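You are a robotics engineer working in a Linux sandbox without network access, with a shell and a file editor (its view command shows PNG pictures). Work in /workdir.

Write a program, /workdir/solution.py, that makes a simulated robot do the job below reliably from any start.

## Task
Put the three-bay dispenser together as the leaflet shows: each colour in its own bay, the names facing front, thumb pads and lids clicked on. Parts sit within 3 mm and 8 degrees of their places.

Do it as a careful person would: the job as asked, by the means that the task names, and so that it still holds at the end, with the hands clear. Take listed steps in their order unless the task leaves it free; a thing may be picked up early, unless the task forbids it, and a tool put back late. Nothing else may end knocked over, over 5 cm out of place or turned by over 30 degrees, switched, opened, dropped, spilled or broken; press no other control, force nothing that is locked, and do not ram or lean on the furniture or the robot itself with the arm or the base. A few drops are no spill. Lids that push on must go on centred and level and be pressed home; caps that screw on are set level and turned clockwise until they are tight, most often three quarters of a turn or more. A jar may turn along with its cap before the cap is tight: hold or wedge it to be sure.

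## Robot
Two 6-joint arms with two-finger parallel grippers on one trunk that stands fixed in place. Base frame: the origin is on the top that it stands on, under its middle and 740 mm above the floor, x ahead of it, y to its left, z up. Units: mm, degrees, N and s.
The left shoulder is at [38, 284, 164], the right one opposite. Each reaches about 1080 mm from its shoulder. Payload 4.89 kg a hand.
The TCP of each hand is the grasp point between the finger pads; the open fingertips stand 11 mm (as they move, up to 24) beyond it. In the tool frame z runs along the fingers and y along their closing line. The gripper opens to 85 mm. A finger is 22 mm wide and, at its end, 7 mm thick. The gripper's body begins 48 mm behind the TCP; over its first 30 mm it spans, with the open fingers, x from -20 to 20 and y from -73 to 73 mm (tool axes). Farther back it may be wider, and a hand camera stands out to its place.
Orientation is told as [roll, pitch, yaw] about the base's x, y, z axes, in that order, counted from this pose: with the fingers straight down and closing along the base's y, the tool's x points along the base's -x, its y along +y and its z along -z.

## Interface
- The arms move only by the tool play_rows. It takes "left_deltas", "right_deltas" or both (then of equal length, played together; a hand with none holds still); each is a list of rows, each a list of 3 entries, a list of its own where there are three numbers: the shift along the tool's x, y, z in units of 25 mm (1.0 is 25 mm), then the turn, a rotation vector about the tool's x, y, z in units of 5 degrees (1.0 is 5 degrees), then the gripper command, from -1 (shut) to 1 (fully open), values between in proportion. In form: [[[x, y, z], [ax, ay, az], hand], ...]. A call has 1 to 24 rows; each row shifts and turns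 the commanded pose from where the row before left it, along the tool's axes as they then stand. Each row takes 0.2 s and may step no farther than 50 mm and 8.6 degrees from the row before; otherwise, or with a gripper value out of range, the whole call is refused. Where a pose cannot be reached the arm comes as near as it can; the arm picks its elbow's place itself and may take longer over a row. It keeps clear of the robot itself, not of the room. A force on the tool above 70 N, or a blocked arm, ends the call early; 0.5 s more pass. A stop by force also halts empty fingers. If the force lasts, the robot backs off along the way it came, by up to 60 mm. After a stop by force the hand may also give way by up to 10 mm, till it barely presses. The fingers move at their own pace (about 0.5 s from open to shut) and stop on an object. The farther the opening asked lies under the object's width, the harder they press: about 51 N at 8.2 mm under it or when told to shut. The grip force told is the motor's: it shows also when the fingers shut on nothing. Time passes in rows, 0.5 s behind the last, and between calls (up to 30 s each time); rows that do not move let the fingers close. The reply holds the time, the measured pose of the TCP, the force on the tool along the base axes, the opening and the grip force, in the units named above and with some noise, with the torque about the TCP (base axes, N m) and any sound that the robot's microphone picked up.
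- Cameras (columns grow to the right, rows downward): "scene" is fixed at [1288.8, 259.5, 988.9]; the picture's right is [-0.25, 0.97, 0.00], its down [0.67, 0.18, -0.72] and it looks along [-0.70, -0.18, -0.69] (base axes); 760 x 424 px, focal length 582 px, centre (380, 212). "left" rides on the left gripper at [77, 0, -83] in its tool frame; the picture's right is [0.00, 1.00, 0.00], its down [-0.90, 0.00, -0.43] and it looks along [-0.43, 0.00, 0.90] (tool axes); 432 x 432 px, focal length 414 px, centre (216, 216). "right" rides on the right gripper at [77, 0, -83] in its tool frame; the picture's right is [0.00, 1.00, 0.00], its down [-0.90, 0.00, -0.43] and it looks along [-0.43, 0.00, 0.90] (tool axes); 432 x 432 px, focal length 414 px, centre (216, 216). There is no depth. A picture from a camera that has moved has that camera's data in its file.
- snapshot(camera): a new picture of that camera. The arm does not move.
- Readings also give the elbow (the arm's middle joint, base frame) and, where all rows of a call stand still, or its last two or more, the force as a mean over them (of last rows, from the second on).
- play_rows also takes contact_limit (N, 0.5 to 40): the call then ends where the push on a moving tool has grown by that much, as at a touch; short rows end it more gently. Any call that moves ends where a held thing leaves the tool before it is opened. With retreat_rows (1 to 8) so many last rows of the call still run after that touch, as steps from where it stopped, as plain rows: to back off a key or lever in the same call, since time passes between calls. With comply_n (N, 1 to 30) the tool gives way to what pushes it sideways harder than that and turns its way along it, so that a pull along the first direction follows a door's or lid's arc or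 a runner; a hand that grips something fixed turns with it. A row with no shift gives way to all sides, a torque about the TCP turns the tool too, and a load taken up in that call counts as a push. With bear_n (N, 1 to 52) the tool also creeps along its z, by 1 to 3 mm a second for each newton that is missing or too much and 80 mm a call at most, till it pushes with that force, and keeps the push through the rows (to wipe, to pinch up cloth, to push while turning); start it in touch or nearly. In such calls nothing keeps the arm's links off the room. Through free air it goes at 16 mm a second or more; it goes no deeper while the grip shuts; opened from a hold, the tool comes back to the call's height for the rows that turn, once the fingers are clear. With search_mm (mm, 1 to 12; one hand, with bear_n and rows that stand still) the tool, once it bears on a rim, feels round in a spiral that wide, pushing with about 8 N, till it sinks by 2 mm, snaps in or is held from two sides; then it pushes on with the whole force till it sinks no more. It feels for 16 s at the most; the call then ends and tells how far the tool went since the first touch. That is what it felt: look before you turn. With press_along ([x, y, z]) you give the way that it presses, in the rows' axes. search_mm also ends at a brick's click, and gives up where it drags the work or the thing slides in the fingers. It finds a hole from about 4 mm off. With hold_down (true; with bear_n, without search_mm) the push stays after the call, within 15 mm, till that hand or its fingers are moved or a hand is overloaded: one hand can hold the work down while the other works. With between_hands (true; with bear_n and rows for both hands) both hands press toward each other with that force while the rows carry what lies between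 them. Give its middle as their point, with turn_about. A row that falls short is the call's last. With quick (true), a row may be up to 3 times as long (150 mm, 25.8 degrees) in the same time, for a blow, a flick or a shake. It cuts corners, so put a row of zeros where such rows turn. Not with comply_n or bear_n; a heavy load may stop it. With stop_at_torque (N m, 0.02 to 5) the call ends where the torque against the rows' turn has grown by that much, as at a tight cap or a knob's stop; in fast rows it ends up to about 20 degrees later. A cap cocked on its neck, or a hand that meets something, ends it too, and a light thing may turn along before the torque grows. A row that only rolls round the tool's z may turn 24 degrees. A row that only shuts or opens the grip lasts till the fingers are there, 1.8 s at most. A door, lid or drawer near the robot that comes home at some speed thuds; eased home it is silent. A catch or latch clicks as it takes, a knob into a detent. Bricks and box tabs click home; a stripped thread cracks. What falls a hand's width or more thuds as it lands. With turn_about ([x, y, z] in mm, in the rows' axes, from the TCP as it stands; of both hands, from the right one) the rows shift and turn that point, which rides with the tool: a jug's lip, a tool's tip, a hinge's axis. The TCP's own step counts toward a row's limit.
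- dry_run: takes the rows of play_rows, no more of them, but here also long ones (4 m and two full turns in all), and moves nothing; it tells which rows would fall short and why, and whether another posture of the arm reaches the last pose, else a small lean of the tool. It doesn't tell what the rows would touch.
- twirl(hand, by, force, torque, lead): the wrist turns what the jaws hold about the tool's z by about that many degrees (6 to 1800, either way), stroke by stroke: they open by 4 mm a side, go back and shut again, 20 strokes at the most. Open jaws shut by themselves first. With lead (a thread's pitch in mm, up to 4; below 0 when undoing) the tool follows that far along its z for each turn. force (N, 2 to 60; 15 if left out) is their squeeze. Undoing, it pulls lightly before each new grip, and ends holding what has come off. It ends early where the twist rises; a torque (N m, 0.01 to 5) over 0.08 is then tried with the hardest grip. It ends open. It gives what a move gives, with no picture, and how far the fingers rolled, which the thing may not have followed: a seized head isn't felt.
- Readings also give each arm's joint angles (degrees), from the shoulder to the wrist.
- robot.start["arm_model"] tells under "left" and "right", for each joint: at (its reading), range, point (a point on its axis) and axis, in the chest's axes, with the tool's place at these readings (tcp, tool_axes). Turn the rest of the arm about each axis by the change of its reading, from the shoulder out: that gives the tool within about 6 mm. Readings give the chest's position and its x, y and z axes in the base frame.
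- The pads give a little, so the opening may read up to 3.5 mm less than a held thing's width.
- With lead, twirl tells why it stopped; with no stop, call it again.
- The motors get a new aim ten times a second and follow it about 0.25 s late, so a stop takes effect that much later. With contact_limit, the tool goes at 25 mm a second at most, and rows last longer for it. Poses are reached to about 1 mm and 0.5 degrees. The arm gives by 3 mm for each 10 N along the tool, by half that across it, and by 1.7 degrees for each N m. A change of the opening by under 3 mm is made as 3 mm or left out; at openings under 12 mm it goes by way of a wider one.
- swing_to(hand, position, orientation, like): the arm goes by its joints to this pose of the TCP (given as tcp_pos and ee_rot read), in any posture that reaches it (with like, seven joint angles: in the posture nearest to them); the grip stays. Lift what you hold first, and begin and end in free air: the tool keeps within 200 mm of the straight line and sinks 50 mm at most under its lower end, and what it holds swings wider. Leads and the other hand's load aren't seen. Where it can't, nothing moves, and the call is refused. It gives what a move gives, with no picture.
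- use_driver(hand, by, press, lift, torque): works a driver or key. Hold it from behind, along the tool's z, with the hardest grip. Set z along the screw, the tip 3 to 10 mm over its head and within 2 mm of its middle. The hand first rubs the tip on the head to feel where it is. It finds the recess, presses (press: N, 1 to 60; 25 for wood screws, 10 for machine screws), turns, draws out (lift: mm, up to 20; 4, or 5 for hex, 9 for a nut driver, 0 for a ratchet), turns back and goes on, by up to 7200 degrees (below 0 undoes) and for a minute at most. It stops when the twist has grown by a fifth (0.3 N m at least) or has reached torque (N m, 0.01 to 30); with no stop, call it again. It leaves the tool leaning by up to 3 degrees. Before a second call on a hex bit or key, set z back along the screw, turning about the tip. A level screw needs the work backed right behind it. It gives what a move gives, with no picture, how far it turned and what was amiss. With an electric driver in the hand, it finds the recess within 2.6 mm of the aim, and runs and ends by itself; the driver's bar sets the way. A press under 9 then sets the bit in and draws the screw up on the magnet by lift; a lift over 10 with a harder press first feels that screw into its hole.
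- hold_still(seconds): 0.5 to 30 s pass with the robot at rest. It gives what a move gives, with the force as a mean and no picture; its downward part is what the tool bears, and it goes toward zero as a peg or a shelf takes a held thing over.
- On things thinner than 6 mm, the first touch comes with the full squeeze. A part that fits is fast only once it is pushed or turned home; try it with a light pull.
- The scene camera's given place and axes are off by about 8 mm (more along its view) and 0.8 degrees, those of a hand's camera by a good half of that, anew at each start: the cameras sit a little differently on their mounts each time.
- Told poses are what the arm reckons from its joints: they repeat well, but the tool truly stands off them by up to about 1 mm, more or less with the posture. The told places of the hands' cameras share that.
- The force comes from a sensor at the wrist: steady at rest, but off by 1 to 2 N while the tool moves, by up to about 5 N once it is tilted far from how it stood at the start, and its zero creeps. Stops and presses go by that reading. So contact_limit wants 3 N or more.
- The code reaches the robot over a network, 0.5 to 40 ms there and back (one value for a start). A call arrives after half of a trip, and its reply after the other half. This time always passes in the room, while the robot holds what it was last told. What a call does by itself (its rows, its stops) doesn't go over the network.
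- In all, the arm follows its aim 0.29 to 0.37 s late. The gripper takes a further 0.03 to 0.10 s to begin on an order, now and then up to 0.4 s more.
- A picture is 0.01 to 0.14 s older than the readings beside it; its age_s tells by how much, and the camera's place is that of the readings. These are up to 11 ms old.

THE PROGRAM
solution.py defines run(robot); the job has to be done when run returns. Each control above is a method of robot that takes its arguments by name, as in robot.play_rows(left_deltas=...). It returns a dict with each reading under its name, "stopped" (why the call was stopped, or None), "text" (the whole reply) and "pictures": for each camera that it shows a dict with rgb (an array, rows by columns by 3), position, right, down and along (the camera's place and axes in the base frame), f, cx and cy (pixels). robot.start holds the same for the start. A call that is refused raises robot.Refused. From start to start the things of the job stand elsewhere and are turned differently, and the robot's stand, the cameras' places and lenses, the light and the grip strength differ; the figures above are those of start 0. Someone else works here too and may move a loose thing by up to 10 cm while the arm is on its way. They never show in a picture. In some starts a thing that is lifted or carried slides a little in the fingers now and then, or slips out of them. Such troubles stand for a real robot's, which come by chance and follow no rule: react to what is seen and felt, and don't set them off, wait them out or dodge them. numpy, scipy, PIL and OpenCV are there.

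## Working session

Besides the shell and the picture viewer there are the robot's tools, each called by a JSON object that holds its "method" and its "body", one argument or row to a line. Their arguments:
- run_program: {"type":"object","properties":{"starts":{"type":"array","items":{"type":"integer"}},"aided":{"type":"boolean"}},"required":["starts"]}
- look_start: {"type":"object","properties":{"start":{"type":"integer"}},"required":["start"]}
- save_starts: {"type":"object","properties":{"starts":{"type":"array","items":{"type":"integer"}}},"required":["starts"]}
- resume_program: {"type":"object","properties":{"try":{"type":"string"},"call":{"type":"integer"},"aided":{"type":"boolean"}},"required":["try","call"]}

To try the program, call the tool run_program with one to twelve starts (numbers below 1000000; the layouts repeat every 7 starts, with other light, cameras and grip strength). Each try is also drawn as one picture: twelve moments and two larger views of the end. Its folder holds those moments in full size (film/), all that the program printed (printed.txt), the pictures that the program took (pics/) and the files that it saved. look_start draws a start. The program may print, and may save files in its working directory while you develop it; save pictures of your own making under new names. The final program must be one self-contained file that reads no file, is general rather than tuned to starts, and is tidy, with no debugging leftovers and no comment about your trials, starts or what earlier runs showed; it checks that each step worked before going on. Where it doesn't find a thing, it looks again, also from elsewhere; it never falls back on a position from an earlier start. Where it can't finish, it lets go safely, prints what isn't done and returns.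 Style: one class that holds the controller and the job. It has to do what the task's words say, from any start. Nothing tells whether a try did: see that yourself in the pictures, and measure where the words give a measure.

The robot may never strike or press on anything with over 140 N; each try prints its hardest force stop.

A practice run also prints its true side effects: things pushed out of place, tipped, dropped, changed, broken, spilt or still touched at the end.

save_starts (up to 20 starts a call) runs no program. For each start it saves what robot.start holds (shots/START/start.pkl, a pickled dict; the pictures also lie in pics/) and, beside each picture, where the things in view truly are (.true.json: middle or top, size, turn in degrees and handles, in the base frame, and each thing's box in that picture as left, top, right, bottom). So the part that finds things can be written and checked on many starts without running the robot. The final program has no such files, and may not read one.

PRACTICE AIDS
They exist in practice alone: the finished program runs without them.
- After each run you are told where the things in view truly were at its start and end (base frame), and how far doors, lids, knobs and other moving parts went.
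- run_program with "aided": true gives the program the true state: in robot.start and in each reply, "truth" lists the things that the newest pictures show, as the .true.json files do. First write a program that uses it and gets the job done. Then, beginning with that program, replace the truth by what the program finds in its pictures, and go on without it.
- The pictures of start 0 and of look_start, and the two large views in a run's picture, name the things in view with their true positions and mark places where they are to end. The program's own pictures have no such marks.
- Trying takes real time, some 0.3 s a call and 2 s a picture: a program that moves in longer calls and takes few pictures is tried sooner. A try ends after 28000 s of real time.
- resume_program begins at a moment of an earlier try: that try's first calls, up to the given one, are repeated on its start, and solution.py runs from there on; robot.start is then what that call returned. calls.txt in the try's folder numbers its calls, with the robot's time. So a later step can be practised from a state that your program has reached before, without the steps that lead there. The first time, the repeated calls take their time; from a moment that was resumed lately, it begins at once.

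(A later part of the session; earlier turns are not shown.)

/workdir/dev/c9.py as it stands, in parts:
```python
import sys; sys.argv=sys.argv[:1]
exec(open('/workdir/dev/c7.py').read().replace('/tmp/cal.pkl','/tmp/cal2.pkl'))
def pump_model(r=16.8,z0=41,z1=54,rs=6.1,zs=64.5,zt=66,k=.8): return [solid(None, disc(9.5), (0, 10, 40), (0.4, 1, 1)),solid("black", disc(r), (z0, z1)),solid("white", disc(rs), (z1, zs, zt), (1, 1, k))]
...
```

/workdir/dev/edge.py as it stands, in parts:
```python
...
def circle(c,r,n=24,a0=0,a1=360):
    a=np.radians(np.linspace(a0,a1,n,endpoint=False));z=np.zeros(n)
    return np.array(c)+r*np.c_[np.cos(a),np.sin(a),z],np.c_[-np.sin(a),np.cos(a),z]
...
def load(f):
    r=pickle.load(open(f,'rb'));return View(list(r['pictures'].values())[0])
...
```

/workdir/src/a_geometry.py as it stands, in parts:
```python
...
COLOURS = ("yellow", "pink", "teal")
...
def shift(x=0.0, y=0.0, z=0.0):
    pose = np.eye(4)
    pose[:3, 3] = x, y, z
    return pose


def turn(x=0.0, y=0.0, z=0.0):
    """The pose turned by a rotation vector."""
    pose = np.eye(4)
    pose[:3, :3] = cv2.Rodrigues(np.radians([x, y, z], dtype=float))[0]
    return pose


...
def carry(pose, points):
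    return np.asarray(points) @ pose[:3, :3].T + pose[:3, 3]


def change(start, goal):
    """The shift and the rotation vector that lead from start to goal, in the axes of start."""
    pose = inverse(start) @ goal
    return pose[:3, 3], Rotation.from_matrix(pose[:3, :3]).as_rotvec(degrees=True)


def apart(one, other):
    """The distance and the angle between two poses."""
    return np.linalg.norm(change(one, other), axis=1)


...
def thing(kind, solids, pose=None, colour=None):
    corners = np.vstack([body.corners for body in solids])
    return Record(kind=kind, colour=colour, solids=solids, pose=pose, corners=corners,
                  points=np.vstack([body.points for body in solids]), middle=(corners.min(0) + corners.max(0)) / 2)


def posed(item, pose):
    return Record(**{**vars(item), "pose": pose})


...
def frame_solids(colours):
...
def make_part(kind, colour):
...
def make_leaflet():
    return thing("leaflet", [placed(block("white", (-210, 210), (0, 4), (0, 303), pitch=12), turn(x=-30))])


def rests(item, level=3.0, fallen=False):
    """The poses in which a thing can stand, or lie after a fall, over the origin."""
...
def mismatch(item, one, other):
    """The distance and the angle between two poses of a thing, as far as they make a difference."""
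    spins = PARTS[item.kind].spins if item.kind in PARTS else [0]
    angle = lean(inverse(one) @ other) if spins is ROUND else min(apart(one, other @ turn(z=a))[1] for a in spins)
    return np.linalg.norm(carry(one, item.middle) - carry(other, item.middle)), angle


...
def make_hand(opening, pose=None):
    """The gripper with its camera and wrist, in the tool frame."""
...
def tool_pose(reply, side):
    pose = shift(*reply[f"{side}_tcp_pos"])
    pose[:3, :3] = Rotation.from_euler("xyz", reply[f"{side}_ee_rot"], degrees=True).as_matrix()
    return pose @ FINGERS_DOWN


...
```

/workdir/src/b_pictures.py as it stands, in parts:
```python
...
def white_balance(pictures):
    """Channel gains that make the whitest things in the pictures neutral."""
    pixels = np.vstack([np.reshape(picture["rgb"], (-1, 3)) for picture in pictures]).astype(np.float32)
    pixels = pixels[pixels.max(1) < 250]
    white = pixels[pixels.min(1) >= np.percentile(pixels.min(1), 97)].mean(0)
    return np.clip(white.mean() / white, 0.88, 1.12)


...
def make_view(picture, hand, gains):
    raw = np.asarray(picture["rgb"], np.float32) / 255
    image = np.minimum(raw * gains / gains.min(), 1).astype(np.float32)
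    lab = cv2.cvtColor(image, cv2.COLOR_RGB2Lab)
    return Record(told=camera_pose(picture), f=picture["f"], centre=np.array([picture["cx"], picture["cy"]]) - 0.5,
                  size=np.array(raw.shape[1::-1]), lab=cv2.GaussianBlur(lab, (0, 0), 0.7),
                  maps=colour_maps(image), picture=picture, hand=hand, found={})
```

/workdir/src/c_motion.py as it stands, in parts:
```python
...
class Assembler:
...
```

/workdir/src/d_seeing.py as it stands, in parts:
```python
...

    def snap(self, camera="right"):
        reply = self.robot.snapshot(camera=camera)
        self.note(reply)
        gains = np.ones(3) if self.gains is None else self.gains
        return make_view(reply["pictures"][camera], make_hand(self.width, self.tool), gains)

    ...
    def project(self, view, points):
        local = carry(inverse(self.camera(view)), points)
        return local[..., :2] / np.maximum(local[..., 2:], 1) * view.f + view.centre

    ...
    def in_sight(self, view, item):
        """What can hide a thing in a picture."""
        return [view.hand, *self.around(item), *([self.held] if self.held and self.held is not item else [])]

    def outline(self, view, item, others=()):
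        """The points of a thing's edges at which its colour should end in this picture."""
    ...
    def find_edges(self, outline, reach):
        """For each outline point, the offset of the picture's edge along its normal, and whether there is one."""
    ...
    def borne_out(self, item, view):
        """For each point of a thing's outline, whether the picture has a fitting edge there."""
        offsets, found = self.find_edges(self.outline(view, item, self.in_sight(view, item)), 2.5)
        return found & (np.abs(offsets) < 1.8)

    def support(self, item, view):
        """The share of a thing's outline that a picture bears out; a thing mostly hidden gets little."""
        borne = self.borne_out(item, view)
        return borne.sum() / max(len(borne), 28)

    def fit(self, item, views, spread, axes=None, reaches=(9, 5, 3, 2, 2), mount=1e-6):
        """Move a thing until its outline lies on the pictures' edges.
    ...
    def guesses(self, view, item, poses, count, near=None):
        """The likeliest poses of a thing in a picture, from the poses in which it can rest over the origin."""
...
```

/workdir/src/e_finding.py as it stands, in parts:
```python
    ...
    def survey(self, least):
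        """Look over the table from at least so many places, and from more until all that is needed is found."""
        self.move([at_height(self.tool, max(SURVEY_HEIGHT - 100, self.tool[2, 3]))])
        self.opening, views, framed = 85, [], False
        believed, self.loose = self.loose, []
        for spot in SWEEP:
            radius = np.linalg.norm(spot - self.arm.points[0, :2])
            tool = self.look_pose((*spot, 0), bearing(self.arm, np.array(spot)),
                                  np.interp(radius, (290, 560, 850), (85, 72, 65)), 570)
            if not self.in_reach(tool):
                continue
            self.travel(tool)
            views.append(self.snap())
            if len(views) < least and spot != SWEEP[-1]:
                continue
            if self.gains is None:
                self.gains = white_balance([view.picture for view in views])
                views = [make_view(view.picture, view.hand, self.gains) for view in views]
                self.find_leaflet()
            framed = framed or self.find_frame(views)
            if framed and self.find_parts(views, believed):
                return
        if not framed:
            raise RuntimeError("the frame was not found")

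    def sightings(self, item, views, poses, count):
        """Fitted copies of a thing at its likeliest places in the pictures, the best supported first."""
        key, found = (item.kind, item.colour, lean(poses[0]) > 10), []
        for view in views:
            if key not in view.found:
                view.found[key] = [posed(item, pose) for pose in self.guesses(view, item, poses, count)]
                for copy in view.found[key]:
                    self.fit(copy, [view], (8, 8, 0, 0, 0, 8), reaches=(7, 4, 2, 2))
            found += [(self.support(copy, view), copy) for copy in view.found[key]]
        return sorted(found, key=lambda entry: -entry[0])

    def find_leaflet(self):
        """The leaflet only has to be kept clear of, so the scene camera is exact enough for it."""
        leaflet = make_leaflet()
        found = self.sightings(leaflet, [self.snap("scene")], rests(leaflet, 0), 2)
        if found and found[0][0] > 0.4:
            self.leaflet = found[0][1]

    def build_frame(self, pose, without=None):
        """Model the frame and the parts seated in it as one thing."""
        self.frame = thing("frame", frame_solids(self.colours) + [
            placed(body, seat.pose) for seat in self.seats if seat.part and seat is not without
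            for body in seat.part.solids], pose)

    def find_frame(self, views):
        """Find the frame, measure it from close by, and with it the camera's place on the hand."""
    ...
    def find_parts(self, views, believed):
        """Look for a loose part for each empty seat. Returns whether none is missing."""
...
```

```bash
            if reached(part.pose @ grasp.pose) and reached(goal @ grasp.pose) and (lean(goal) < 1 or any(
                    abs(other.tilt) <= 50 and self.effort(part, goal, other)[0] < 10 for other in every)):
                return grasp, goal
        return None

    def turn_over(self, part):
        """Set a part that cannot go straight to its seat down on a free spot: upright, or else lying better."""
        spec, others = PARTS[part.kind], self.around(part)
        standing = [turn(z=a) for a in ROUND] if spec.hollow else []
        lying = [turn(z=a) @ turn(y=tip) @ turn(z=heading) for tip, _ in spec.falls[:1]
                 for _, heading in spec.grips for a in ROUND]
        for attitudes in (standing, lying):
            goals = [shift(*spot) @ resting(part, attitude, 4)
                     for spot in (*self.spots, centre(part)[:2]) for attitude in attitudes]
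            plan = self.plan(part, [goal for goal in goals if gap(carry(goal, part.points), others, 12) >= 12])
            if plan:
                self.pick(part, plan[0])
                self.put_down(plan[1])
                return
        raise RuntimeError(f"there is no way to take the {part.kind}")

    # ---- Handling parts ----

    def pick(self, part, grasp):
        """Take a part, looking once more on the way down and before the fingers shut."""
        self.opening = grasp.width + 16
        self.failed_tools.append(part.pose @ grasp.pose)
        fingers = carry(part.pose @ grasp.pose, make_hand(grasp.width).corners)[:, 2].min()
        clearance = max(35, carry(part.pose, part.corners)[:, 2].max() + 15 - fingers)
        self.travel(shift(z=clearance) @ part.pose @ grasp.pose)
        for height in (clearance, 0):
            if not self.follow(part, self.snap(), (2, 2, 0.3, 0, 0, 2)):
                self.failed_tools.pop()
                raise RuntimeError(f"the {part.kind} is no longer where it was")
            self.settle(shift(z=height) @ part.pose @ grasp.pose)
            if height:
                self.move([part.pose @ grasp.pose], step=5, contact_limit=6)
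        self.set_fingers(0)
        if abs(self.width - grasp.width) > 3.5:
            self.set_fingers(grasp.width + 16)
            raise RuntimeError(f"the fingers did not take the {part.kind} squarely")
        self.failed_tools.pop()
        part.hold, part.width, part.origin = inverse(self.tool) @ part.pose, self.width, part.pose
        part.hold[1, 3] = 0
        self.held = part
        self.move([shift(z=10) @ self.tool], step=5)

    def measure_held(self, view):
        """Find how the held part sits in the fingers."""
        part = self.held
        if not self.follow(part, view, (1.5, 0.2, 3, 0.3, 2, 0.3), self.tool, (9, 10)):
            poses = [self.tool @ shift(x, 0, z) @ turn(y=a) @ part.hold
                     for x, z, a in product((-4, 4), (-4, 3, 10), (-10, 0, 10))]
            expected, fits = part.pose, []
            for part.pose in poses:
                self.follow(part, view, (3, 0.2, 4, 0.3, 6, 0.3), self.tool, (9, 10))
                fits.append((self.support(part, view), part.pose))
            support, pose = max(fits, key=lambda entry: entry[0])
            part.pose = pose if support > 0.42 else expected
        part.hold = inverse(self.tool) @ part.pose

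    def push_down(self, goal, most):
        """Lower the tool to a pose and push there with up to a force, giving way sideways.

        Ends at a click, or when the tool is well past the pose. Returns how far above the pose it came to rest.
        """
        rest, self.aim = self.force, self.tool
        self.play(paced([self.tool, shift(z=-2) @ goal], 3), contact_limit=4)
        for _ in range(30):
            push = self.force - rest
            if self.clicked or push[2] > most - 1.5 or self.tool[2, 3] < goal[2, 3] - 5:
                break
            step = np.clip((most - push[2]) / 3, 1, 2.5)
            if not self.play([shift(*np.clip(0.1 * push[:2], -0.8, 0.8), -step) @ self.aim]):
                break
        height = self.tool[2, 3] - goal[2, 3]
        self.play([shift(z=0.3) @ self.tool])
        return height

    def release(self):
        part, self.held = self.held, None
        self.set_fingers(part.width + 14)
        self.move([shift(z=50) @ self.tool], step=20)

    def put_down(self, pose):
        """Set the held part down gently at a pose on a tray or on the table."""
        self.travel(shift(z=PARTS[self.held.kind].lead + 12) @ pose @ inverse(self.held.hold))
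        self.measure_held(self.snap())
        self.settle(shift(z=PARTS[self.held.kind].lead + 12) @ pose @ inverse(self.held.hold))
        self.clicked = False
        self.push_down(shift(z=-3) @ pose @ inverse(self.held.hold), 4)
        self.release()

    def insert(self, goal):
        """Lower the held part into its seat, given in the frame; where it sticks, try a little to each side."""
        part, spec = self.held, PARTS[self.held.kind]
        self.clicked = False
        for aside in ((0, 0), (0, -1.5), (1.5, 0), (-1.5, 0), (0, 1.5), (2.5, -2), (-2.5, -2), (2.5, 2), (-2.5, 2)):
            self.travel(self.frame.pose @ shift(0, *spec.hover) @ goal @ inverse(part.hold))
            view = self.snap()
            self.measure_held(view)
            if not self.follow(self.frame, view, (1.5, 1.5, 0, 0, 0, 0.4)):
                raise RuntimeError("the frame is no longer where it was")
            tool = self.frame.pose @ shift(*aside) @ goal @ inverse(part.hold)
            if part.kind == "chamber":
                self.move([self.frame.pose @ shift(y=-2.5, z=spec.lead + 4) @ goal @ inverse(part.hold)],
                          step=4, contact_limit=5)
            self.settle(shift(z=spec.lead + 4) @ tool)
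            if abs(self.push_down(tool, spec.push)) < 4 or self.clicked:
                return
            self.move([shift(z=spec.lead + 6) @ self.tool], step=8)
        raise RuntimeError(f"the {part.kind} would not go into its seat")

    def press_home(self, part):
        """Press on a part's top with the shut fingertips until it clicks."""
        top = carry(part.pose, (0, 0, part.corners[:, 2].max() + finger_reach(0)))
        tool = shift(*top) @ turn(z=yaw(self.tool @ FINGERS_DOWN)) @ FINGERS_DOWN
        self.opening = 0
        self.travel(shift(z=20) @ tool)
        self.settle(shift(z=6) @ tool)
        self.push_down(tool, 60)
        self.move([shift(z=45) @ self.tool], step=20)
        self.set_fingers(50)

    # ---- The job ----

    def seat_pose(self, seat):
        """A seat's pose in the frame; that of a lid follows its chamber."""
        if seat.kind == "lid":
            below = next(other for other in self.seats if (other.kind, other.bay) == ("chamber", seat.bay))
            return at_height(below.pose, PARTS["lid"].seat[1])
        return shift(BAYS[seat.bay], *PARTS[seat.kind].seat)

    def sits(self, part, seat):
        return alike(part, part.pose, self.frame.pose @ self.seat_pose(seat), 3, 6)

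    def fill(self, seat):
        """Bring the right part into a seat, click it on if it is one that clicks, and check it."""
        spec, place = PARTS[seat.kind], self.frame.pose @ self.seat_pose(seat)
        parts = [part for part in self.loose if (part.kind, part.colour) == self.wanted(seat)]
        if not parts:
            raise RuntimeError(f"no {seat.kind} was found for the {self.colours[seat.bay]} bay")
        part = min(parts, key=lambda part: np.linalg.norm(centre(part) - place[:3, 3]))
        for _ in range(4):
            self.examine(part)
            if self.sits(part, seat):
                self.clicked = getattr(part, "clicked", False)
                break
            plan = self.plan(part, [place @ turn(z=spin) for spin in spec.spins])
            if plan:
                goal = inverse(self.frame.pose) @ plan[1]
                self.pick(part, plan[0])
                self.insert(goal)
                self.release()
                part.pose = self.frame.pose @ goal
                break
            self.turn_over(part)
        else:
            raise RuntimeError(f"the {part.kind} could not be turned the right way up")
        self.check(part, seat)
        if spec.clicks and not self.clicked:
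            self.press_home(part)
            self.check(part, seat)
            if not self.clicked:
                raise RuntimeError(f"the {part.kind} did not click")
        within = inverse(self.frame.pose) @ part.pose
        seat.part = part
        seat.pose = shift(*within[:2, 3], spec.seat[1]) @ turn(z=yaw(within))
        self.loose = [other for other in self.loose if other is not part]
        self.build_frame(self.frame.pose)

    def check(self, part, seat):
        """See that a part sits in its seat."""
        part.clicked, view = self.clicked, self.snap()
        if not (self.follow(self.frame, view, (1, 1, 0, 0, 0, 0.3))
                and self.follow(part, view, (2, 2, 1, 0.5, 0.5, 2)) and self.sits(part, seat)):
            raise RuntimeError(f"the {part.kind} does not seem to sit in its seat")

    def inspect(self):
        """Look at the whole dispenser from two sides; a part that shows but is out of place counts as not done."""
        self.opening, views, pose = 85, [], self.frame.pose
        for _ in range(2):
            views.append(self.look_closely(self.frame, views, 400))
        self.fit(self.frame, views, (3, 3, 0, 0, 0, 1))
        pose, missing = self.frame.pose, []
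        for seat in self.seats:
            self.build_frame(pose, without=seat)
            part = posed(seat.part, pose @ seat.pose)
            self.fit(part, views, (2, 2, 1, 0.5, 0.5, 2))
            borne = np.concatenate([self.borne_out(part, view) for view in views])
            if len(borne) > 40 and seat.kind != "pump" and (borne.mean() < 0.4 or not self.sits(part, seat)):
                missing.append(seat)
                self.loose.append(part)
        for seat in missing:
            seat.part = None
        self.build_frame(pose)
        if missing:
            raise RuntimeError("not all parts are in place")

    def assemble(self):
        """Fill the empty seats step by step; within a step, those that gave trouble come last."""
        for kind in PARTS:
            for seat in sorted((s for s in self.seats if s.kind == kind and not s.part), key=lambda s: s.tries):
                seat.tries += 1
                self.fill(seat)
        self.inspect()

    def let_go(self):
        """Put a held part back where it came from and lift the hand."""
        if self.held:
            self.move([shift(z=PARTS[self.held.kind].lead + 8) @ self.tool], step=10)
            self.put_down(self.held.origin)
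        self.move([at_height(self.tool, max(300, self.tool[2, 3]))])

    def run(self):
        self.park_left_arm()
        done, idle = 0, 0
        for _ in range(MOST_SETBACKS):
            try:
                self.let_go()
                self.survey(3 + idle // 2)
                self.assemble()
                print("The dispenser is put together.")
                break
            except (RuntimeError, self.robot.Refused) as trouble:
                print(f"Looking again: {trouble}.")
            filled = sum(bool(seat.part) for seat in self.seats)
            done, idle = filled, idle + 1 if filled == done else 0
        else:
            print("Not done:", ", ".join(f"the {seat.kind} of bay {seat.bay + 1}" for seat in self.seats
                                         if not seat.part) or "the last check")
        try:
            self.let_go()
        except (RuntimeError, self.robot.Refused) as trouble:
            print(f"The hand could not be drawn clear: {trouble}.")


def run(robot):
    Assembler(robot).run()
E
cat > build.sh <<'E'
#!/bin/bash
# ./build.sh [extra files appended for development]
cd /workdir; cat src/a_* src/b_* src/c_* src/d_* src/e_* src/f_* "$@" > solution.py; python3 -m py_compile solution.py && wc -l solution.py; rm -rf __pycache__
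E
chmod +x build.sh; cp solution.py dev/old_solution.py; ./build.sh
```

```text
1203 solution.py
```

```bash
cd /workdir && wc -l src/* && cat > dev/base.py <<'E'
import sys,pickle,glob,time,json,os
os.environ['OMP_NUM_THREADS']='1'
exec(''.join(open(f).read() for f in sorted(glob.glob('/workdir/src/[a-f]_*.py'))))
np.set_printoptions(suppress=True,linewidth=220,precision=2)
COL={'shampoo':'yellow','rinse':'pink','gel':'teal'}
def true_thing(t):
    n=t['name']
    if n=='dispenser frame': th=thing('frame',frame_solids(COLOURS))
    elif n=='dispenser pump': th=make_part('pump',None)
    elif 'thumb' in n: th=make_part('pad',n.split()[0])
    elif n=='chamber lid': th=make_part('lid',None)
    elif n.endswith('chamber'): th=make_part('chamber',COL[n.split()[0]])
    else: return None
    z=t['centre'][2]-th.middle[2]
    if abs(z-4)<.7: z=4
    th.pose=shift(*t['centre'][:2],z)@turn(z=t['yaw']); th.tilt=t['tilt']; return th
def tool(pos,rot): return tool_pose({'r_tcp_pos':pos,'r_ee_rot':rot},'r')
class Fake:
    Refused=KeyError
    def __init__(s,n): s.start=pickle.load(open(f'/workdir/shots/{n}/start.pkl','rb'))
def draw(S,view,items,s=1.0):
    im=cv2.resize(np.asarray(view.picture['rgb']),None,fx=s,fy=s,interpolation=cv2.INTER_CUBIC)
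    for it in items:
        o=S.outline(view,it,S.in_sight(view,it))
        off,ok=S.find_edges(o,2.5)
        for p,d,k in zip(o.pixels,off,ok):
            cv2.circle(im,tuple(np.round(((p+.5)*s-.5)*16).astype(int)),18,((0,255,0) if abs(d)<1.8 else (255,0,0)) if k else (0,0,255),-1,cv2.LINE_AA,4)
    return im[::-1,::-1] if im.shape[0]==im.shape[1] else im
def sheet(ims,cols,f='/tmp/m.png'):
    ims=list(ims)
    while len(ims)%cols: ims.append(ims[0]*0)
    cv2.imwrite(f,np.vstack([np.hstack(ims[i:i+cols]) for i in range(0,len(ims),cols)])[...,::-1])
E
cat > dev/t1.py <<'E'
exec(open('/workdir/dev/base.py').read())
for s in range(int(sys.argv[1]),12,2):
    A=Assembler(Fake(s)); T,out=pickle.load(open(f'/workdir/runs/009_start{s}/data.pkl','rb'))
    A.gains=white_balance([o[1] for o in out[:3]])
    V=[make_view(p,make_hand(85,tool(pos,rot)),A.gains) for tag,p,pos,rot in out[:3]]
    t0=time.time(); L=make_leaflet(); sv=make_view(A.robot.start['pictures']['scene'],make_hand(85,A.tool),A.gains)
    f=A.sightings(L,[sv],rests(L,0),2); t=T['dispenser leaflet'][0]; P=shift(*t['centre'][:2])@turn(z=t['yaw'])@shift(0,-96.5)
    print(s,'leaflet %.1fs'%(time.time()-t0),[(round(float(q),2),apart(P,c.pose).round().tolist()) for q,c in f])
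    A.leaflet=posed(L,P); t0=time.time()
    al=[x for x in (true_thing(t) for v in T.values() for t in v) if x]; F=al[0]
    m=thing('frame',frame_solids([None]*3)); f=A.sightings(m,V,rests(m,0),3)
    print(s,'frame %.1fs'%(time.time()-t0),[(round(float(q),2),apart(F.pose,c.pose).round().tolist()) for q,c in f[:5]])
    A.frame=F; A.colours=COLOURS; t0=time.time(); ok=A.find_parts(V,[])
    print(s,'parts %.1fs'%(time.time()-t0),ok,' '.join('%s%.2f[%d,%d]'%(p.kind[:2],max(A.support(p,v) for v in V),*min(mismatch(p,p.pose,x.pose) for x in al if (x.kind,x.colour)==(p.kind,p.colour))) for p in A.loose),flush=True)
E
(python3 dev/t1.py 0 > /tmp/o0 2>&1 & python3 dev/t1.py 1 > /tmp/o1 2>&1; wait; cat /tmp/o0 /tmp/o1)
```

```text
  374 src/a_geometry.py
   48 src/b_pictures.py
  124 src/c_motion.py
  174 src/d_seeing.py
  202 src/e_finding.py
  281 src/f_job.py
 1203 total
Traceback (most recent call last):
  File "/workdir/dev/t1.py", line 7, in <module>
    f=A.sightings(L,[sv],rests(L,0),2); t=T['dispenser leaflet'][0]; P=shift(*t['centre'][:2])@turn(z=t['yaw'])@shift(0,-96.5)
                                          ~^^^^^^^^^^^^^^^^^^^^^
KeyError: 'dispenser leaflet'
Traceback (most recent call last):
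  File "/workdir/dev/t1.py", line 7, in <module>
    f=A.sightings(L,[sv],rests(L,0),2); t=T['dispenser leaflet'][0]; P=shift(*t['centre'][:2])@turn(z=t['yaw'])@shift(0,-96.5)
                                          ~^^^^^^^^^^^^^^^^^^^^^
KeyError: 'dispenser leaflet'
```

```bash
cd /workdir && python3 - <<'E'
s=open('dev/t1.py').read()
s=s.replace("t=T['dispenser leaflet'][0];","t=[t for t in json.load(open(glob.glob(f'/workdir/shots/{s}/pics/*scene*.true.json')[0]))['things'] if 'leaflet' in t['name']][0];")
open('dev/t1.py','w').write(s)
E
(python3 dev/t1.py 0 > /tmp/o0 2>&1 & python3 dev/t1.py 1 > /tmp/o1 2>&1; wait; cat /tmp/o0 /tmp/o1)
```

```text
0 leaflet 2.5s [(0.6, [846.0, 68.0]), (0.56, [839.0, 68.0])]
0 frame 8.6s [(1.0, [6.0, 0.0]), (0.99, [4.0, 0.0]), (0.65, [70.0, 1.0]), (0.47, [185.0, 178.0]), (0.29, [101.0, 67.0])]
0 parts 6.4s True ch1.00[5,0] ch0.99[6,0] ch0.79[11,0] li1.00[6,0] li1.00[6,0] li1.00[7,0] pa1.00[5,0] pa0.95[7,0] pa1.00[5,0] pu1.00[6,0] pu1.00[6,0] pu1.00[5,0]
2 leaflet 2.0s [(0.48, [516.0, 173.0]), (0.11, [538.0, 146.0])]
2 frame 8.2s [(1.0, [5.0, 0.0]), (0.93, [1.0, 0.0]), (0.89, [1.0, 1.0]), (0.87, [79.0, 91.0]), (0.73, [30.0, 180.0])]
2 parts 8.4s True ch0.71[26,90] ch0.99[3,1] ch0.70[4,0] li1.00[2,0] li1.00[2,0] li1.00[2,0] pa1.00[2,0] pa1.00[1,0] pa1.00[2,0] pu1.00[2,0] pu1.00[1,0] pu1.00[1,0]
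4 leaflet 2.4s [(0.66, [1233.0, 131.0]), (0.52, [936.0, 89.0])]
4 frame 8.1s [(1.0, [4.0, 0.0]), (0.98, [5.0, 0.0]), (0.96, [8.0, 0.0]), (0.72, [22.0, 180.0]), (0.54, [62.0, 4.0])]
4 parts 4.6s True ch1.00[3,0] ch0.97[4,0] ch0.91[9,1] li1.00[5,0] li1.00[4,1] li1.00[4,0] pa1.00[2,0] pa1.00[3,0] pa1.00[4,0] pu1.00[4,0] pu1.00[5,0] pu1.00[2,0]
6 leaflet 2.4s [(0.82, [24.0, 0.0]), (0.3, [586.0, 170.0])]
6 frame 9.5s [(0.99, [4.0, 1.0]), (0.98, [2.0, 1.0]), (0.5, [379.0, 93.0]), (0.41, [262.0, 175.0]), (0.38, [80.0, 91.0])]
6 parts 4.7s True ch1.00[3,0] ch0.99[2,0] ch0.99[2,0] li1.00[4,0] li1.00[1,0] li1.00[1,0] pa1.00[1,0] pa1.00[2,0] pa1.00[1,0] pu1.00[1,0] pu1.00[1,0] pu1.00[2,0]
8 leaflet 1.5s [(0.89, [17.0, 1.0]), (0.12, [478.0, 145.0])]
8 frame 8.4s [(0.99, [3.0, 0.0]), (0.59, [255.0, 172.0]), (0.5, [80.0, 90.0]), (0.5, [79.0, 91.0]), (0.32, [508.0, 35.0])]
8 parts 4.6s True ch1.00[1,0] ch0.99[2,0] ch0.99[1,0] li1.00[5,0] li1.00[6,0] li1.00[9,0] pa1.00[2,0] pa1.00[3,0] pa1.00[3,0] pu1.00[5,0] pu1.00[4,0] pu1.00[3,0]
10 leaflet 2.1s [(0.67, [837.0, 108.0]), (0.58, [577.0, 154.0])]
10 frame 9.1s [(1.0, [3.0, 1.0]), (0.93, [8.0, 1.0]), (0.93, [8.0, 1.0]), (0.89, [3.0, 1.0]), (0.67, [70.0, 1.0])]
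10 parts 5.4s False ch0.98[6,1] ch0.95[2,0] ch0.84[6,3] li1.00[8,1] li1.00[6,0] li1.00[4,0] pa1.00[3,0] pa1.00[3,0] pu1.00[1,0] pu1.00[2,0] pu1.00[2,0]
1 leaflet 1.7s [(0.37, [572.0, 178.0]), (0.27, [581.0, 167.0])]
1 frame 9.3s [(1.0, [8.0, 0.0]), (0.97, [8.0, 0.0]), (0.79, [85.0, 93.0]), (0.76, [86.0, 92.0]), (0.44, [28.0, 179.0])]
1 parts 7.1s True ch1.00[7,0] ch0.95[7,0] ch0.79[12,0] li1.00[7,0] li1.00[7,0] li1.00[7,0] pa1.00[7,0] pa1.00[8,0] pa1.00[6,0] pu1.00[8,0] pu1.00[8,0] pu1.00[8,0]
3 leaflet 2.1s [(0.41, [416.0, 11.0]), (0.4, [1044.0, 79.0])]
3 frame 8.4s [(1.0, [2.0, 0.0]), (1.0, [1.0, 1.0]), (1.0, [5.0, 1.0]), (0.92, [2.0, 0.0]), (0.56, [192.0, 173.0])]
3 parts 4.6s True ch0.98[4,0] ch0.95[1,0] ch0.92[1,0] li1.00[3,0] li1.00[2,0] li0.97[1,0] pa1.00[1,0] pa1.00[4,0] pa1.00[3,0] pu1.00[4,0] pu1.00[3,0] pu1.00[2,0]
5 leaflet 2.2s [(0.64, [939.0, 120.0]), (0.52, [739.0, 95.0])]
5 frame 6.8s [(1.0, [5.0, 0.0]), (1.0, [5.0, 1.0]), (0.94, [3.0, 1.0]), (0.87, [238.0, 176.0]), (0.53, [6.0, 164.0])]
5 parts 3.9s True ch0.98[8,0] ch0.89[5,0] ch0.95[5,0] li1.00[10,0] li1.00[8,0] li1.00[6,0] pa1.00[4,0] pa1.00[2,0] pa1.00[3,0] pu1.00[1,0] pu1.00[2,0] pu1.00[3,0]
7 leaflet 2.0s [(0.51, [877.0, 100.0]), (0.45, [1130.0, 79.0])]
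7 frame 7.3s [(1.0, [5.0, 1.0]), (0.98, [5.0, 0.0]), (0.5, [363.0, 107.0]), (0.5, [356.0, 84.0]), (0.47, [76.0, 140.0])]
7 parts 4.1s True ch1.00[7,0] ch1.00[6,0] ch1.00[6,0] li1.00[7,0] li1.00[11,0] li1.00[5,0] pa1.00[4,0] pa1.00[5,0] pa1.00[5,0] pu1.00[4,0] pu1.00[4,0] pu1.00[4,0]
9 leaflet 2.1s [(0.39, [476.0, 173.0]), (0.31, [484.0, 169.0])]
9 frame 7.9s [(1.0, [7.0, 0.0]), (1.0, [3.0, 0.0]), (0.98, [5.0, 0.0]), (0.9, [82.0, 90.0]), (0.71, [19.0, 180.0])]
9 parts 4.4s True ch1.00[5,0] ch1.00[4,0] ch0.99[6,0] li1.00[6,0] li1.00[6,0] li1.00[6,1] pa1.00[4,0] pa1.00[4,0] pa1.00[4,0] pu1.00[4,0] pu1.00[4,0] pu1.00[4,0]
11 leaflet 1.5s [(0.44, [767.0, 101.0]), (0.34, [475.0, 169.0])]
11 frame 6.8s [(1.0, [8.0, 0.0]), (0.98, [7.0, 0.0]), (0.96, [1.0, 0.0]), (0.73, [25.0, 180.0]), (0.67, [24.0, 180.0])]
11 parts 3.9s True ch1.00[7,0] ch0.96[6,1] ch0.86[1,2] li1.00[4,0] li1.00[5,0] li1.00[6,0] pa1.00[2,0] pa1.00[4,0] pa1.00[2,0] pu1.00[3,0] pu1.00[2,0] pu1.00[8,0]
```

```bash
cd /workdir && python3 - <<'E'
s=open('src/e_finding.py').read()
a=s.index('    def find_leaflet'); b=s.index('    def build_frame')
s=s[:a]+'''    def find_leaflet(self, views):
        """Find the leaflet, so as to keep clear of it; it seldom shows whole in one picture."""
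        model, best = make_leaflet(), 15
        for leaflet in [posed(model, pose) for view in views for pose in self.guesses(view, model, rests(model, 0), 4)]:
            self.fit(leaflet, views, (20, 20, 0, 0, 0, 6), reaches=(14, 9, 5, 3, 2))
            score = sum((2 * self.borne_out(leaflet, view) - 1).sum() for view in views)
            if score > best:
                found, best = leaflet, score
        self.leaflet = found if best > 15 else None

'''+s[b:]
s=s.replace('''                self.find_leaflet()
            framed = framed or self.find_frame(views)
''','''            if not framed and self.find_frame(views):
                framed = True
                if not self.leaflet:
                    self.find_leaflet(views)
''')
s=s.replace('''            found += [(self.support(copy, view), copy) for copy in view.found[key]]
''','''            for copy in view.found[key]:
                pixels = self.project(view, carry(copy.pose, copy.corners))
                inside = ((pixels > 0) & (pixels < view.size)).all(1).mean()
                found.append((self.support(copy, view) * np.sqrt(inside), copy))
''')
open('src/e_finding.py','w').write(s)
s=open('src/d_seeing.py').read()
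s=s.replace('''    def snap(self, camera="right"):
        reply = self.robot.snapshot(camera=camera)''','''    def snap(self):
        reply = self.robot.snapshot(camera="right")''').replace('reply["pictures"][camera]','reply["pictures"]["right"]')
open('src/d_seeing.py','w').write(s)
E
cat > dev/t1.py <<'E'
exec(open('/workdir/dev/base.py').read())
cal=pickle.load(open('/tmp/cal.pkl','rb')); cal.update(pickle.load(open('/tmp/cal2.pkl','rb')))
for s in range(int(sys.argv[1]),12,2):
    A=Assembler(Fake(s)); T,out=pickle.load(open(f'/workdir/runs/009_start{s}/data.pkl','rb'))
    A.gains=white_balance([o[1] for o in out[:3]])
    V=[make_view(p,make_hand(85,tool(pos,rot)),A.gains) for tag,p,pos,rot in out[:3]]
    al=[x for x in (true_thing(t) for v in T.values() for t in v) if x]; F=al[0]; t0=time.time()
    if 'f' in sys.argv[2]:
        m=thing('frame',frame_solids([None]*3)); f=A.sightings(m,V,rests(m,0),3)
        print(s,'frame %.1fs'%(time.time()-t0),[(round(float(q),2),apart(F.pose,c.pose).round().tolist()) for q,c in f[:5]])
    A.frame=F; A.colours=COLOURS; A.mount_error=cal[s][0]; t0=time.time()
    t=[t for t in json.load(open(glob.glob(f'/workdir/shots/{s}/pics/*scene*.true.json')[0]))['things'] if 'leaflet' in t['name']][0]; P=shift(*t['centre'][:2])@turn(z=t['yaw'])@shift(0,-96.5)
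    if 'l' in sys.argv[2]:
        A.find_leaflet(V); L=A.leaflet
        print(s,'leaflet %.1fs'%(time.time()-t0),L and (change(P,L.pose),[(int(b.sum()),len(b)) for b in (A.borne_out(L,v) for v in V)]))
    else: A.leaflet=posed(make_leaflet(),P)
    t0=time.time(); ok=A.find_parts(V,[])
    print(s,'parts %.1fs'%(time.time()-t0),ok,' '.join('%s%.2f[%d,%d]'%(p.kind[:2],max(A.support(p,v) for v in V),*min(mismatch(p,p.pose,x.pose) for x in al if (x.kind,x.colour)==(p.kind,p.colour))) for p in A.loose),flush=True)
    if s in(10,2): sheet([draw(A,v,[A.frame,A.leaflet,*A.loose]) for v in V],3,f'/tmp/s{s}.png')
E
(python3 dev/t1.py 0 l > /tmp/o0 2>&1 & python3 dev/t1.py 1 l > /tmp/o1 2>&1; wait; cat /tmp/o0 /tmp/o1); python3 -c "
import cv2,numpy as np; cv2.imwrite('/tmp/m.png',np.vstack([cv2.imread('/tmp/s2.png'),cv2.imread('/tmp/s10.png')]))"
```

```text
0 leaflet 4.0s ((array([-19.23,   1.24,   2.  ]), array([-0.  ,  0.  ,  0.15])), [(5, 12), (26, 37), (23, 29)])
0 parts 6.0s True ch1.00[1,0] ch1.00[1,0] ch0.99[1,0] li1.00[1,0] li1.00[1,0] li1.00[1,0] pa1.00[1,0] pa0.97[1,0] pa1.00[1,0] pu1.00[1,0] pu1.00[1,0] pu1.00[1,0]
2 leaflet 4.6s ((array([2.43, 2.02, 2.  ]), array([ 0.  , -0.  ,  0.35])), [(7, 8), (42, 43), (31, 31)])
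2 parts 12.3s True ch0.71[3,3] ch0.99[3,1] ch0.45[18,4] li1.00[1,0] li1.00[1,0] li1.00[1,0] pa1.00[1,0] pa1.00[1,0] pa1.00[1,0] pu1.00[1,0] pu1.00[1,0] pu1.00[1,0]
4 leaflet 4.7s None
4 parts 8.2s True ch1.00[1,0] ch0.97[1,0] ch0.94[1,1] li1.00[2,0] li1.00[2,0] li1.00[1,0] pa1.00[1,0] pa1.00[1,0] pa1.00[1,0] pu1.00[1,0] pu1.00[1,0] pu1.00[1,0]
6 leaflet 4.5s ((array([-17.84,   0.55,   2.  ]), array([ 0.  ,  0.  , -0.08])), [(6, 15), (34, 45), (21, 28)])
6 parts 6.8s True ch1.00[2,0] ch1.00[1,0] ch1.00[1,0] li1.00[2,0] li1.00[1,0] li1.00[1,0] pa1.00[2,0] pa1.00[2,0] pa1.00[2,0] pu1.00[2,0] pu1.00[2,0] pu1.00[2,0]
8 leaflet 3.9s ((array([-19.06,  -0.28,   2.  ]), array([ 0.  , -0.  , -0.36])), [(6, 11), (36, 49), (22, 31)])
8 parts 8.3s True ch1.00[2,0] ch1.00[2,0] ch0.99[2,0] li1.00[3,0] li1.00[3,0] li1.00[2,0] pa1.00[1,0] pa1.00[1,0] pa1.00[1,0] pu1.00[1,0] pu1.00[1,0] pu1.00[1,0]
10 leaflet 4.7s ((array([1.49, 2.3 , 2.  ]), array([ 0.  , -0.  , -0.28])), [(15, 15), (50, 50), (32, 32)])
10 parts 8.7s False ch0.98[2,0] ch0.98[3,0] ch0.92[1,1] li1.00[2,0] li1.00[2,0] li1.00[2,0] pa1.00[1,0] pa1.00[1,0] pu1.00[1,0] pu1.00[1,0] pu1.00[1,0]
1 leaflet 3.6s ((array([-19.62,   0.43,   2.  ]), array([-0.  , -0.  , -0.26])), [(1, 9), (34, 46), (24, 34)])
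1 parts 7.1s True ch1.00[1,0] ch0.99[1,0] ch0.99[1,0] li1.00[1,0] li1.00[2,0] li1.00[3,0] pa1.00[1,0] pa1.00[1,0] pa1.00[1,0] pu1.00[1,0] pu1.00[1,0] pu1.00[1,0]
3 leaflet 4.4s ((array([0.42, 3.37, 2.  ]), array([ 0.  , -0.  , -0.36])), [(11, 11), (48, 48), (30, 30)])
3 parts 6.0s True ch0.98[2,0] ch1.00[2,0] ch0.88[1,0] li1.00[2,0] li1.00[1,0] li0.97[2,0] pa1.00[2,0] pa1.00[2,0] pa1.00[3,0] pu1.00[3,0] pu1.00[3,0] pu1.00[2,0]
5 leaflet 3.4s ((array([0.93, 0.47, 2.  ]), array([-0.  , -0.  , -0.45])), [(8, 8), (33, 34), (24, 24)])
5 parts 7.7s True ch0.98[2,0] ch0.97[2,0] ch0.90[1,0] li1.00[2,0] li1.00[2,0] li1.00[1,0] pa1.00[1,0] pa1.00[1,0] pa1.00[1,0] pu1.00[1,0] pu1.00[1,0] pu1.00[1,0]
7 leaflet 4.7s ((array([1.69, 1.11, 2.  ]), array([-0. , -0. ,  0.2])), [(13, 15), (47, 48), (29, 29)])
7 parts 6.5s True ch1.00[2,0] ch1.00[2,0] ch1.00[2,0] li1.00[2,0] li1.00[1,0] li1.00[2,0] pa1.00[1,0] pa1.00[1,0] pa1.00[1,0] pu1.00[1,0] pu1.00[1,0] pu1.00[1,0]
9 leaflet 3.9s None
9 parts 8.4s True ch1.00[2,0] ch1.00[1,0] ch0.97[1,0] li1.00[1,0] li1.00[2,0] li1.00[2,0] pa1.00[1,0] pa1.00[1,0] pa1.00[1,0] pu1.00[1,0] pu1.00[1,0] pu1.00[1,0]
11 leaflet 5.2s ((array([91.75,  1.76,  2.  ]), array([-0.  , -0.  ,  0.26])), [(1, 2), (34, 41), (27, 37)])
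11 parts 7.0s True ch1.00[2,0] ch0.96[2,1] ch0.87[2,2] li1.00[3,0] li1.00[3,0] li1.00[2,0] pa1.00[2,0] pa1.00[2,0] pa1.00[2,0] pu1.00[2,0] pu1.00[2,0] pu1.00[1,0]
```

View /tmp/m.png

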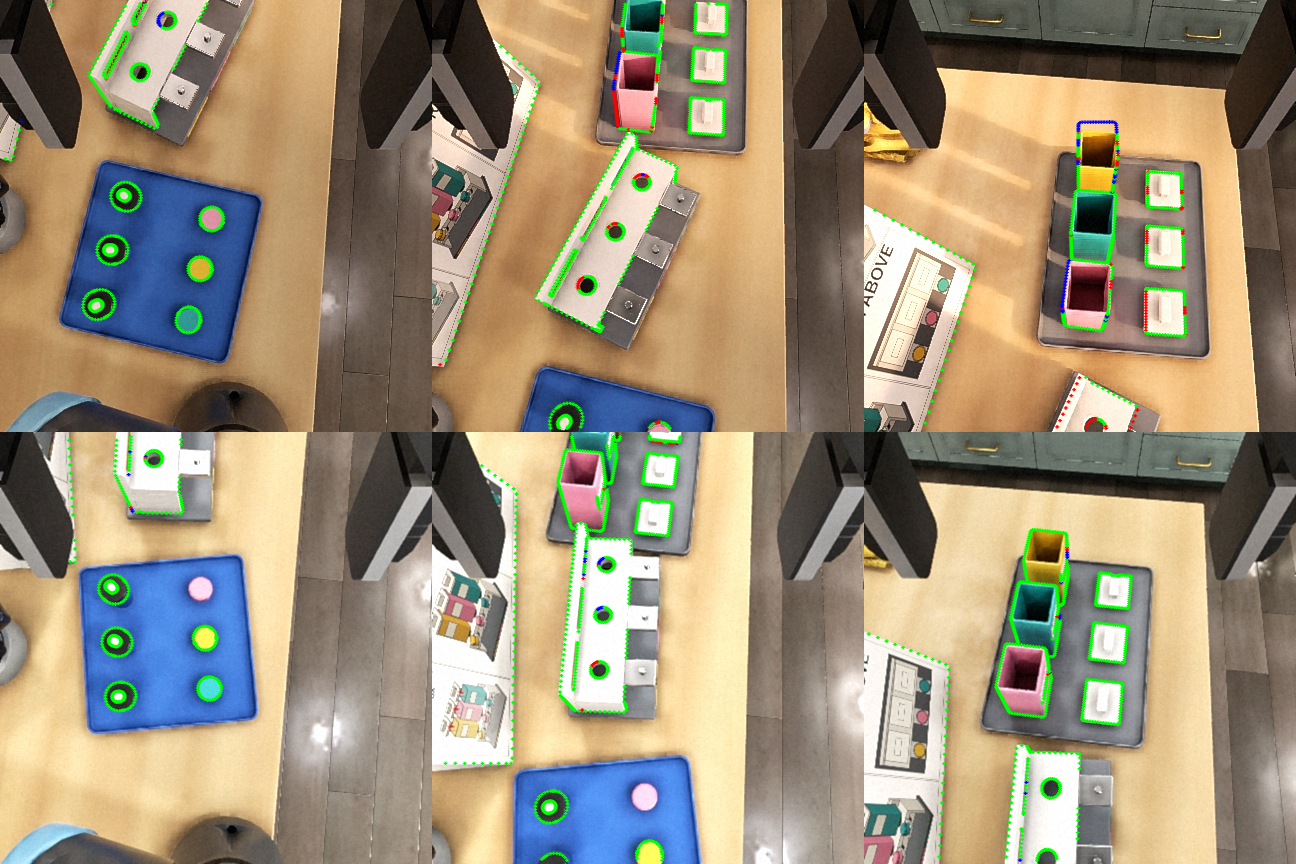

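```bash
cd /workdir && cat > dev/t2.py <<'E'
exec(open('/workdir/dev/base.py').read())
ims=[]
for s,k in [(2,2),(2,4),(10,0)]:
    T,out=pickle.load(open(f'/workdir/runs/009_start{s}/data.pkl','rb')); g=white_balance([o[1] for o in out[:3]]); print(s,g)
    v=make_view(out[k][1],None,g); im=np.minimum(np.asarray(out[k][1]['rgb'])*g/g.min(),255).astype(np.uint8)
    ims+=[im]+[np.dstack([np.clip(v.maps[c]*220,0,255).astype(np.uint8)]*3) for c in('pink','yellow','white')]
sheet([cv2.resize(i[::-1,::-1],None,fx=.85,fy=.85,interpolation=cv2.INTER_AREA) for i in ims],4)
E
python3 dev/t2.py
```

```text
2 [0.93 1.01 1.08]
2 [0.93 1.01 1.08]
10 [0.98 1.   1.03]
```

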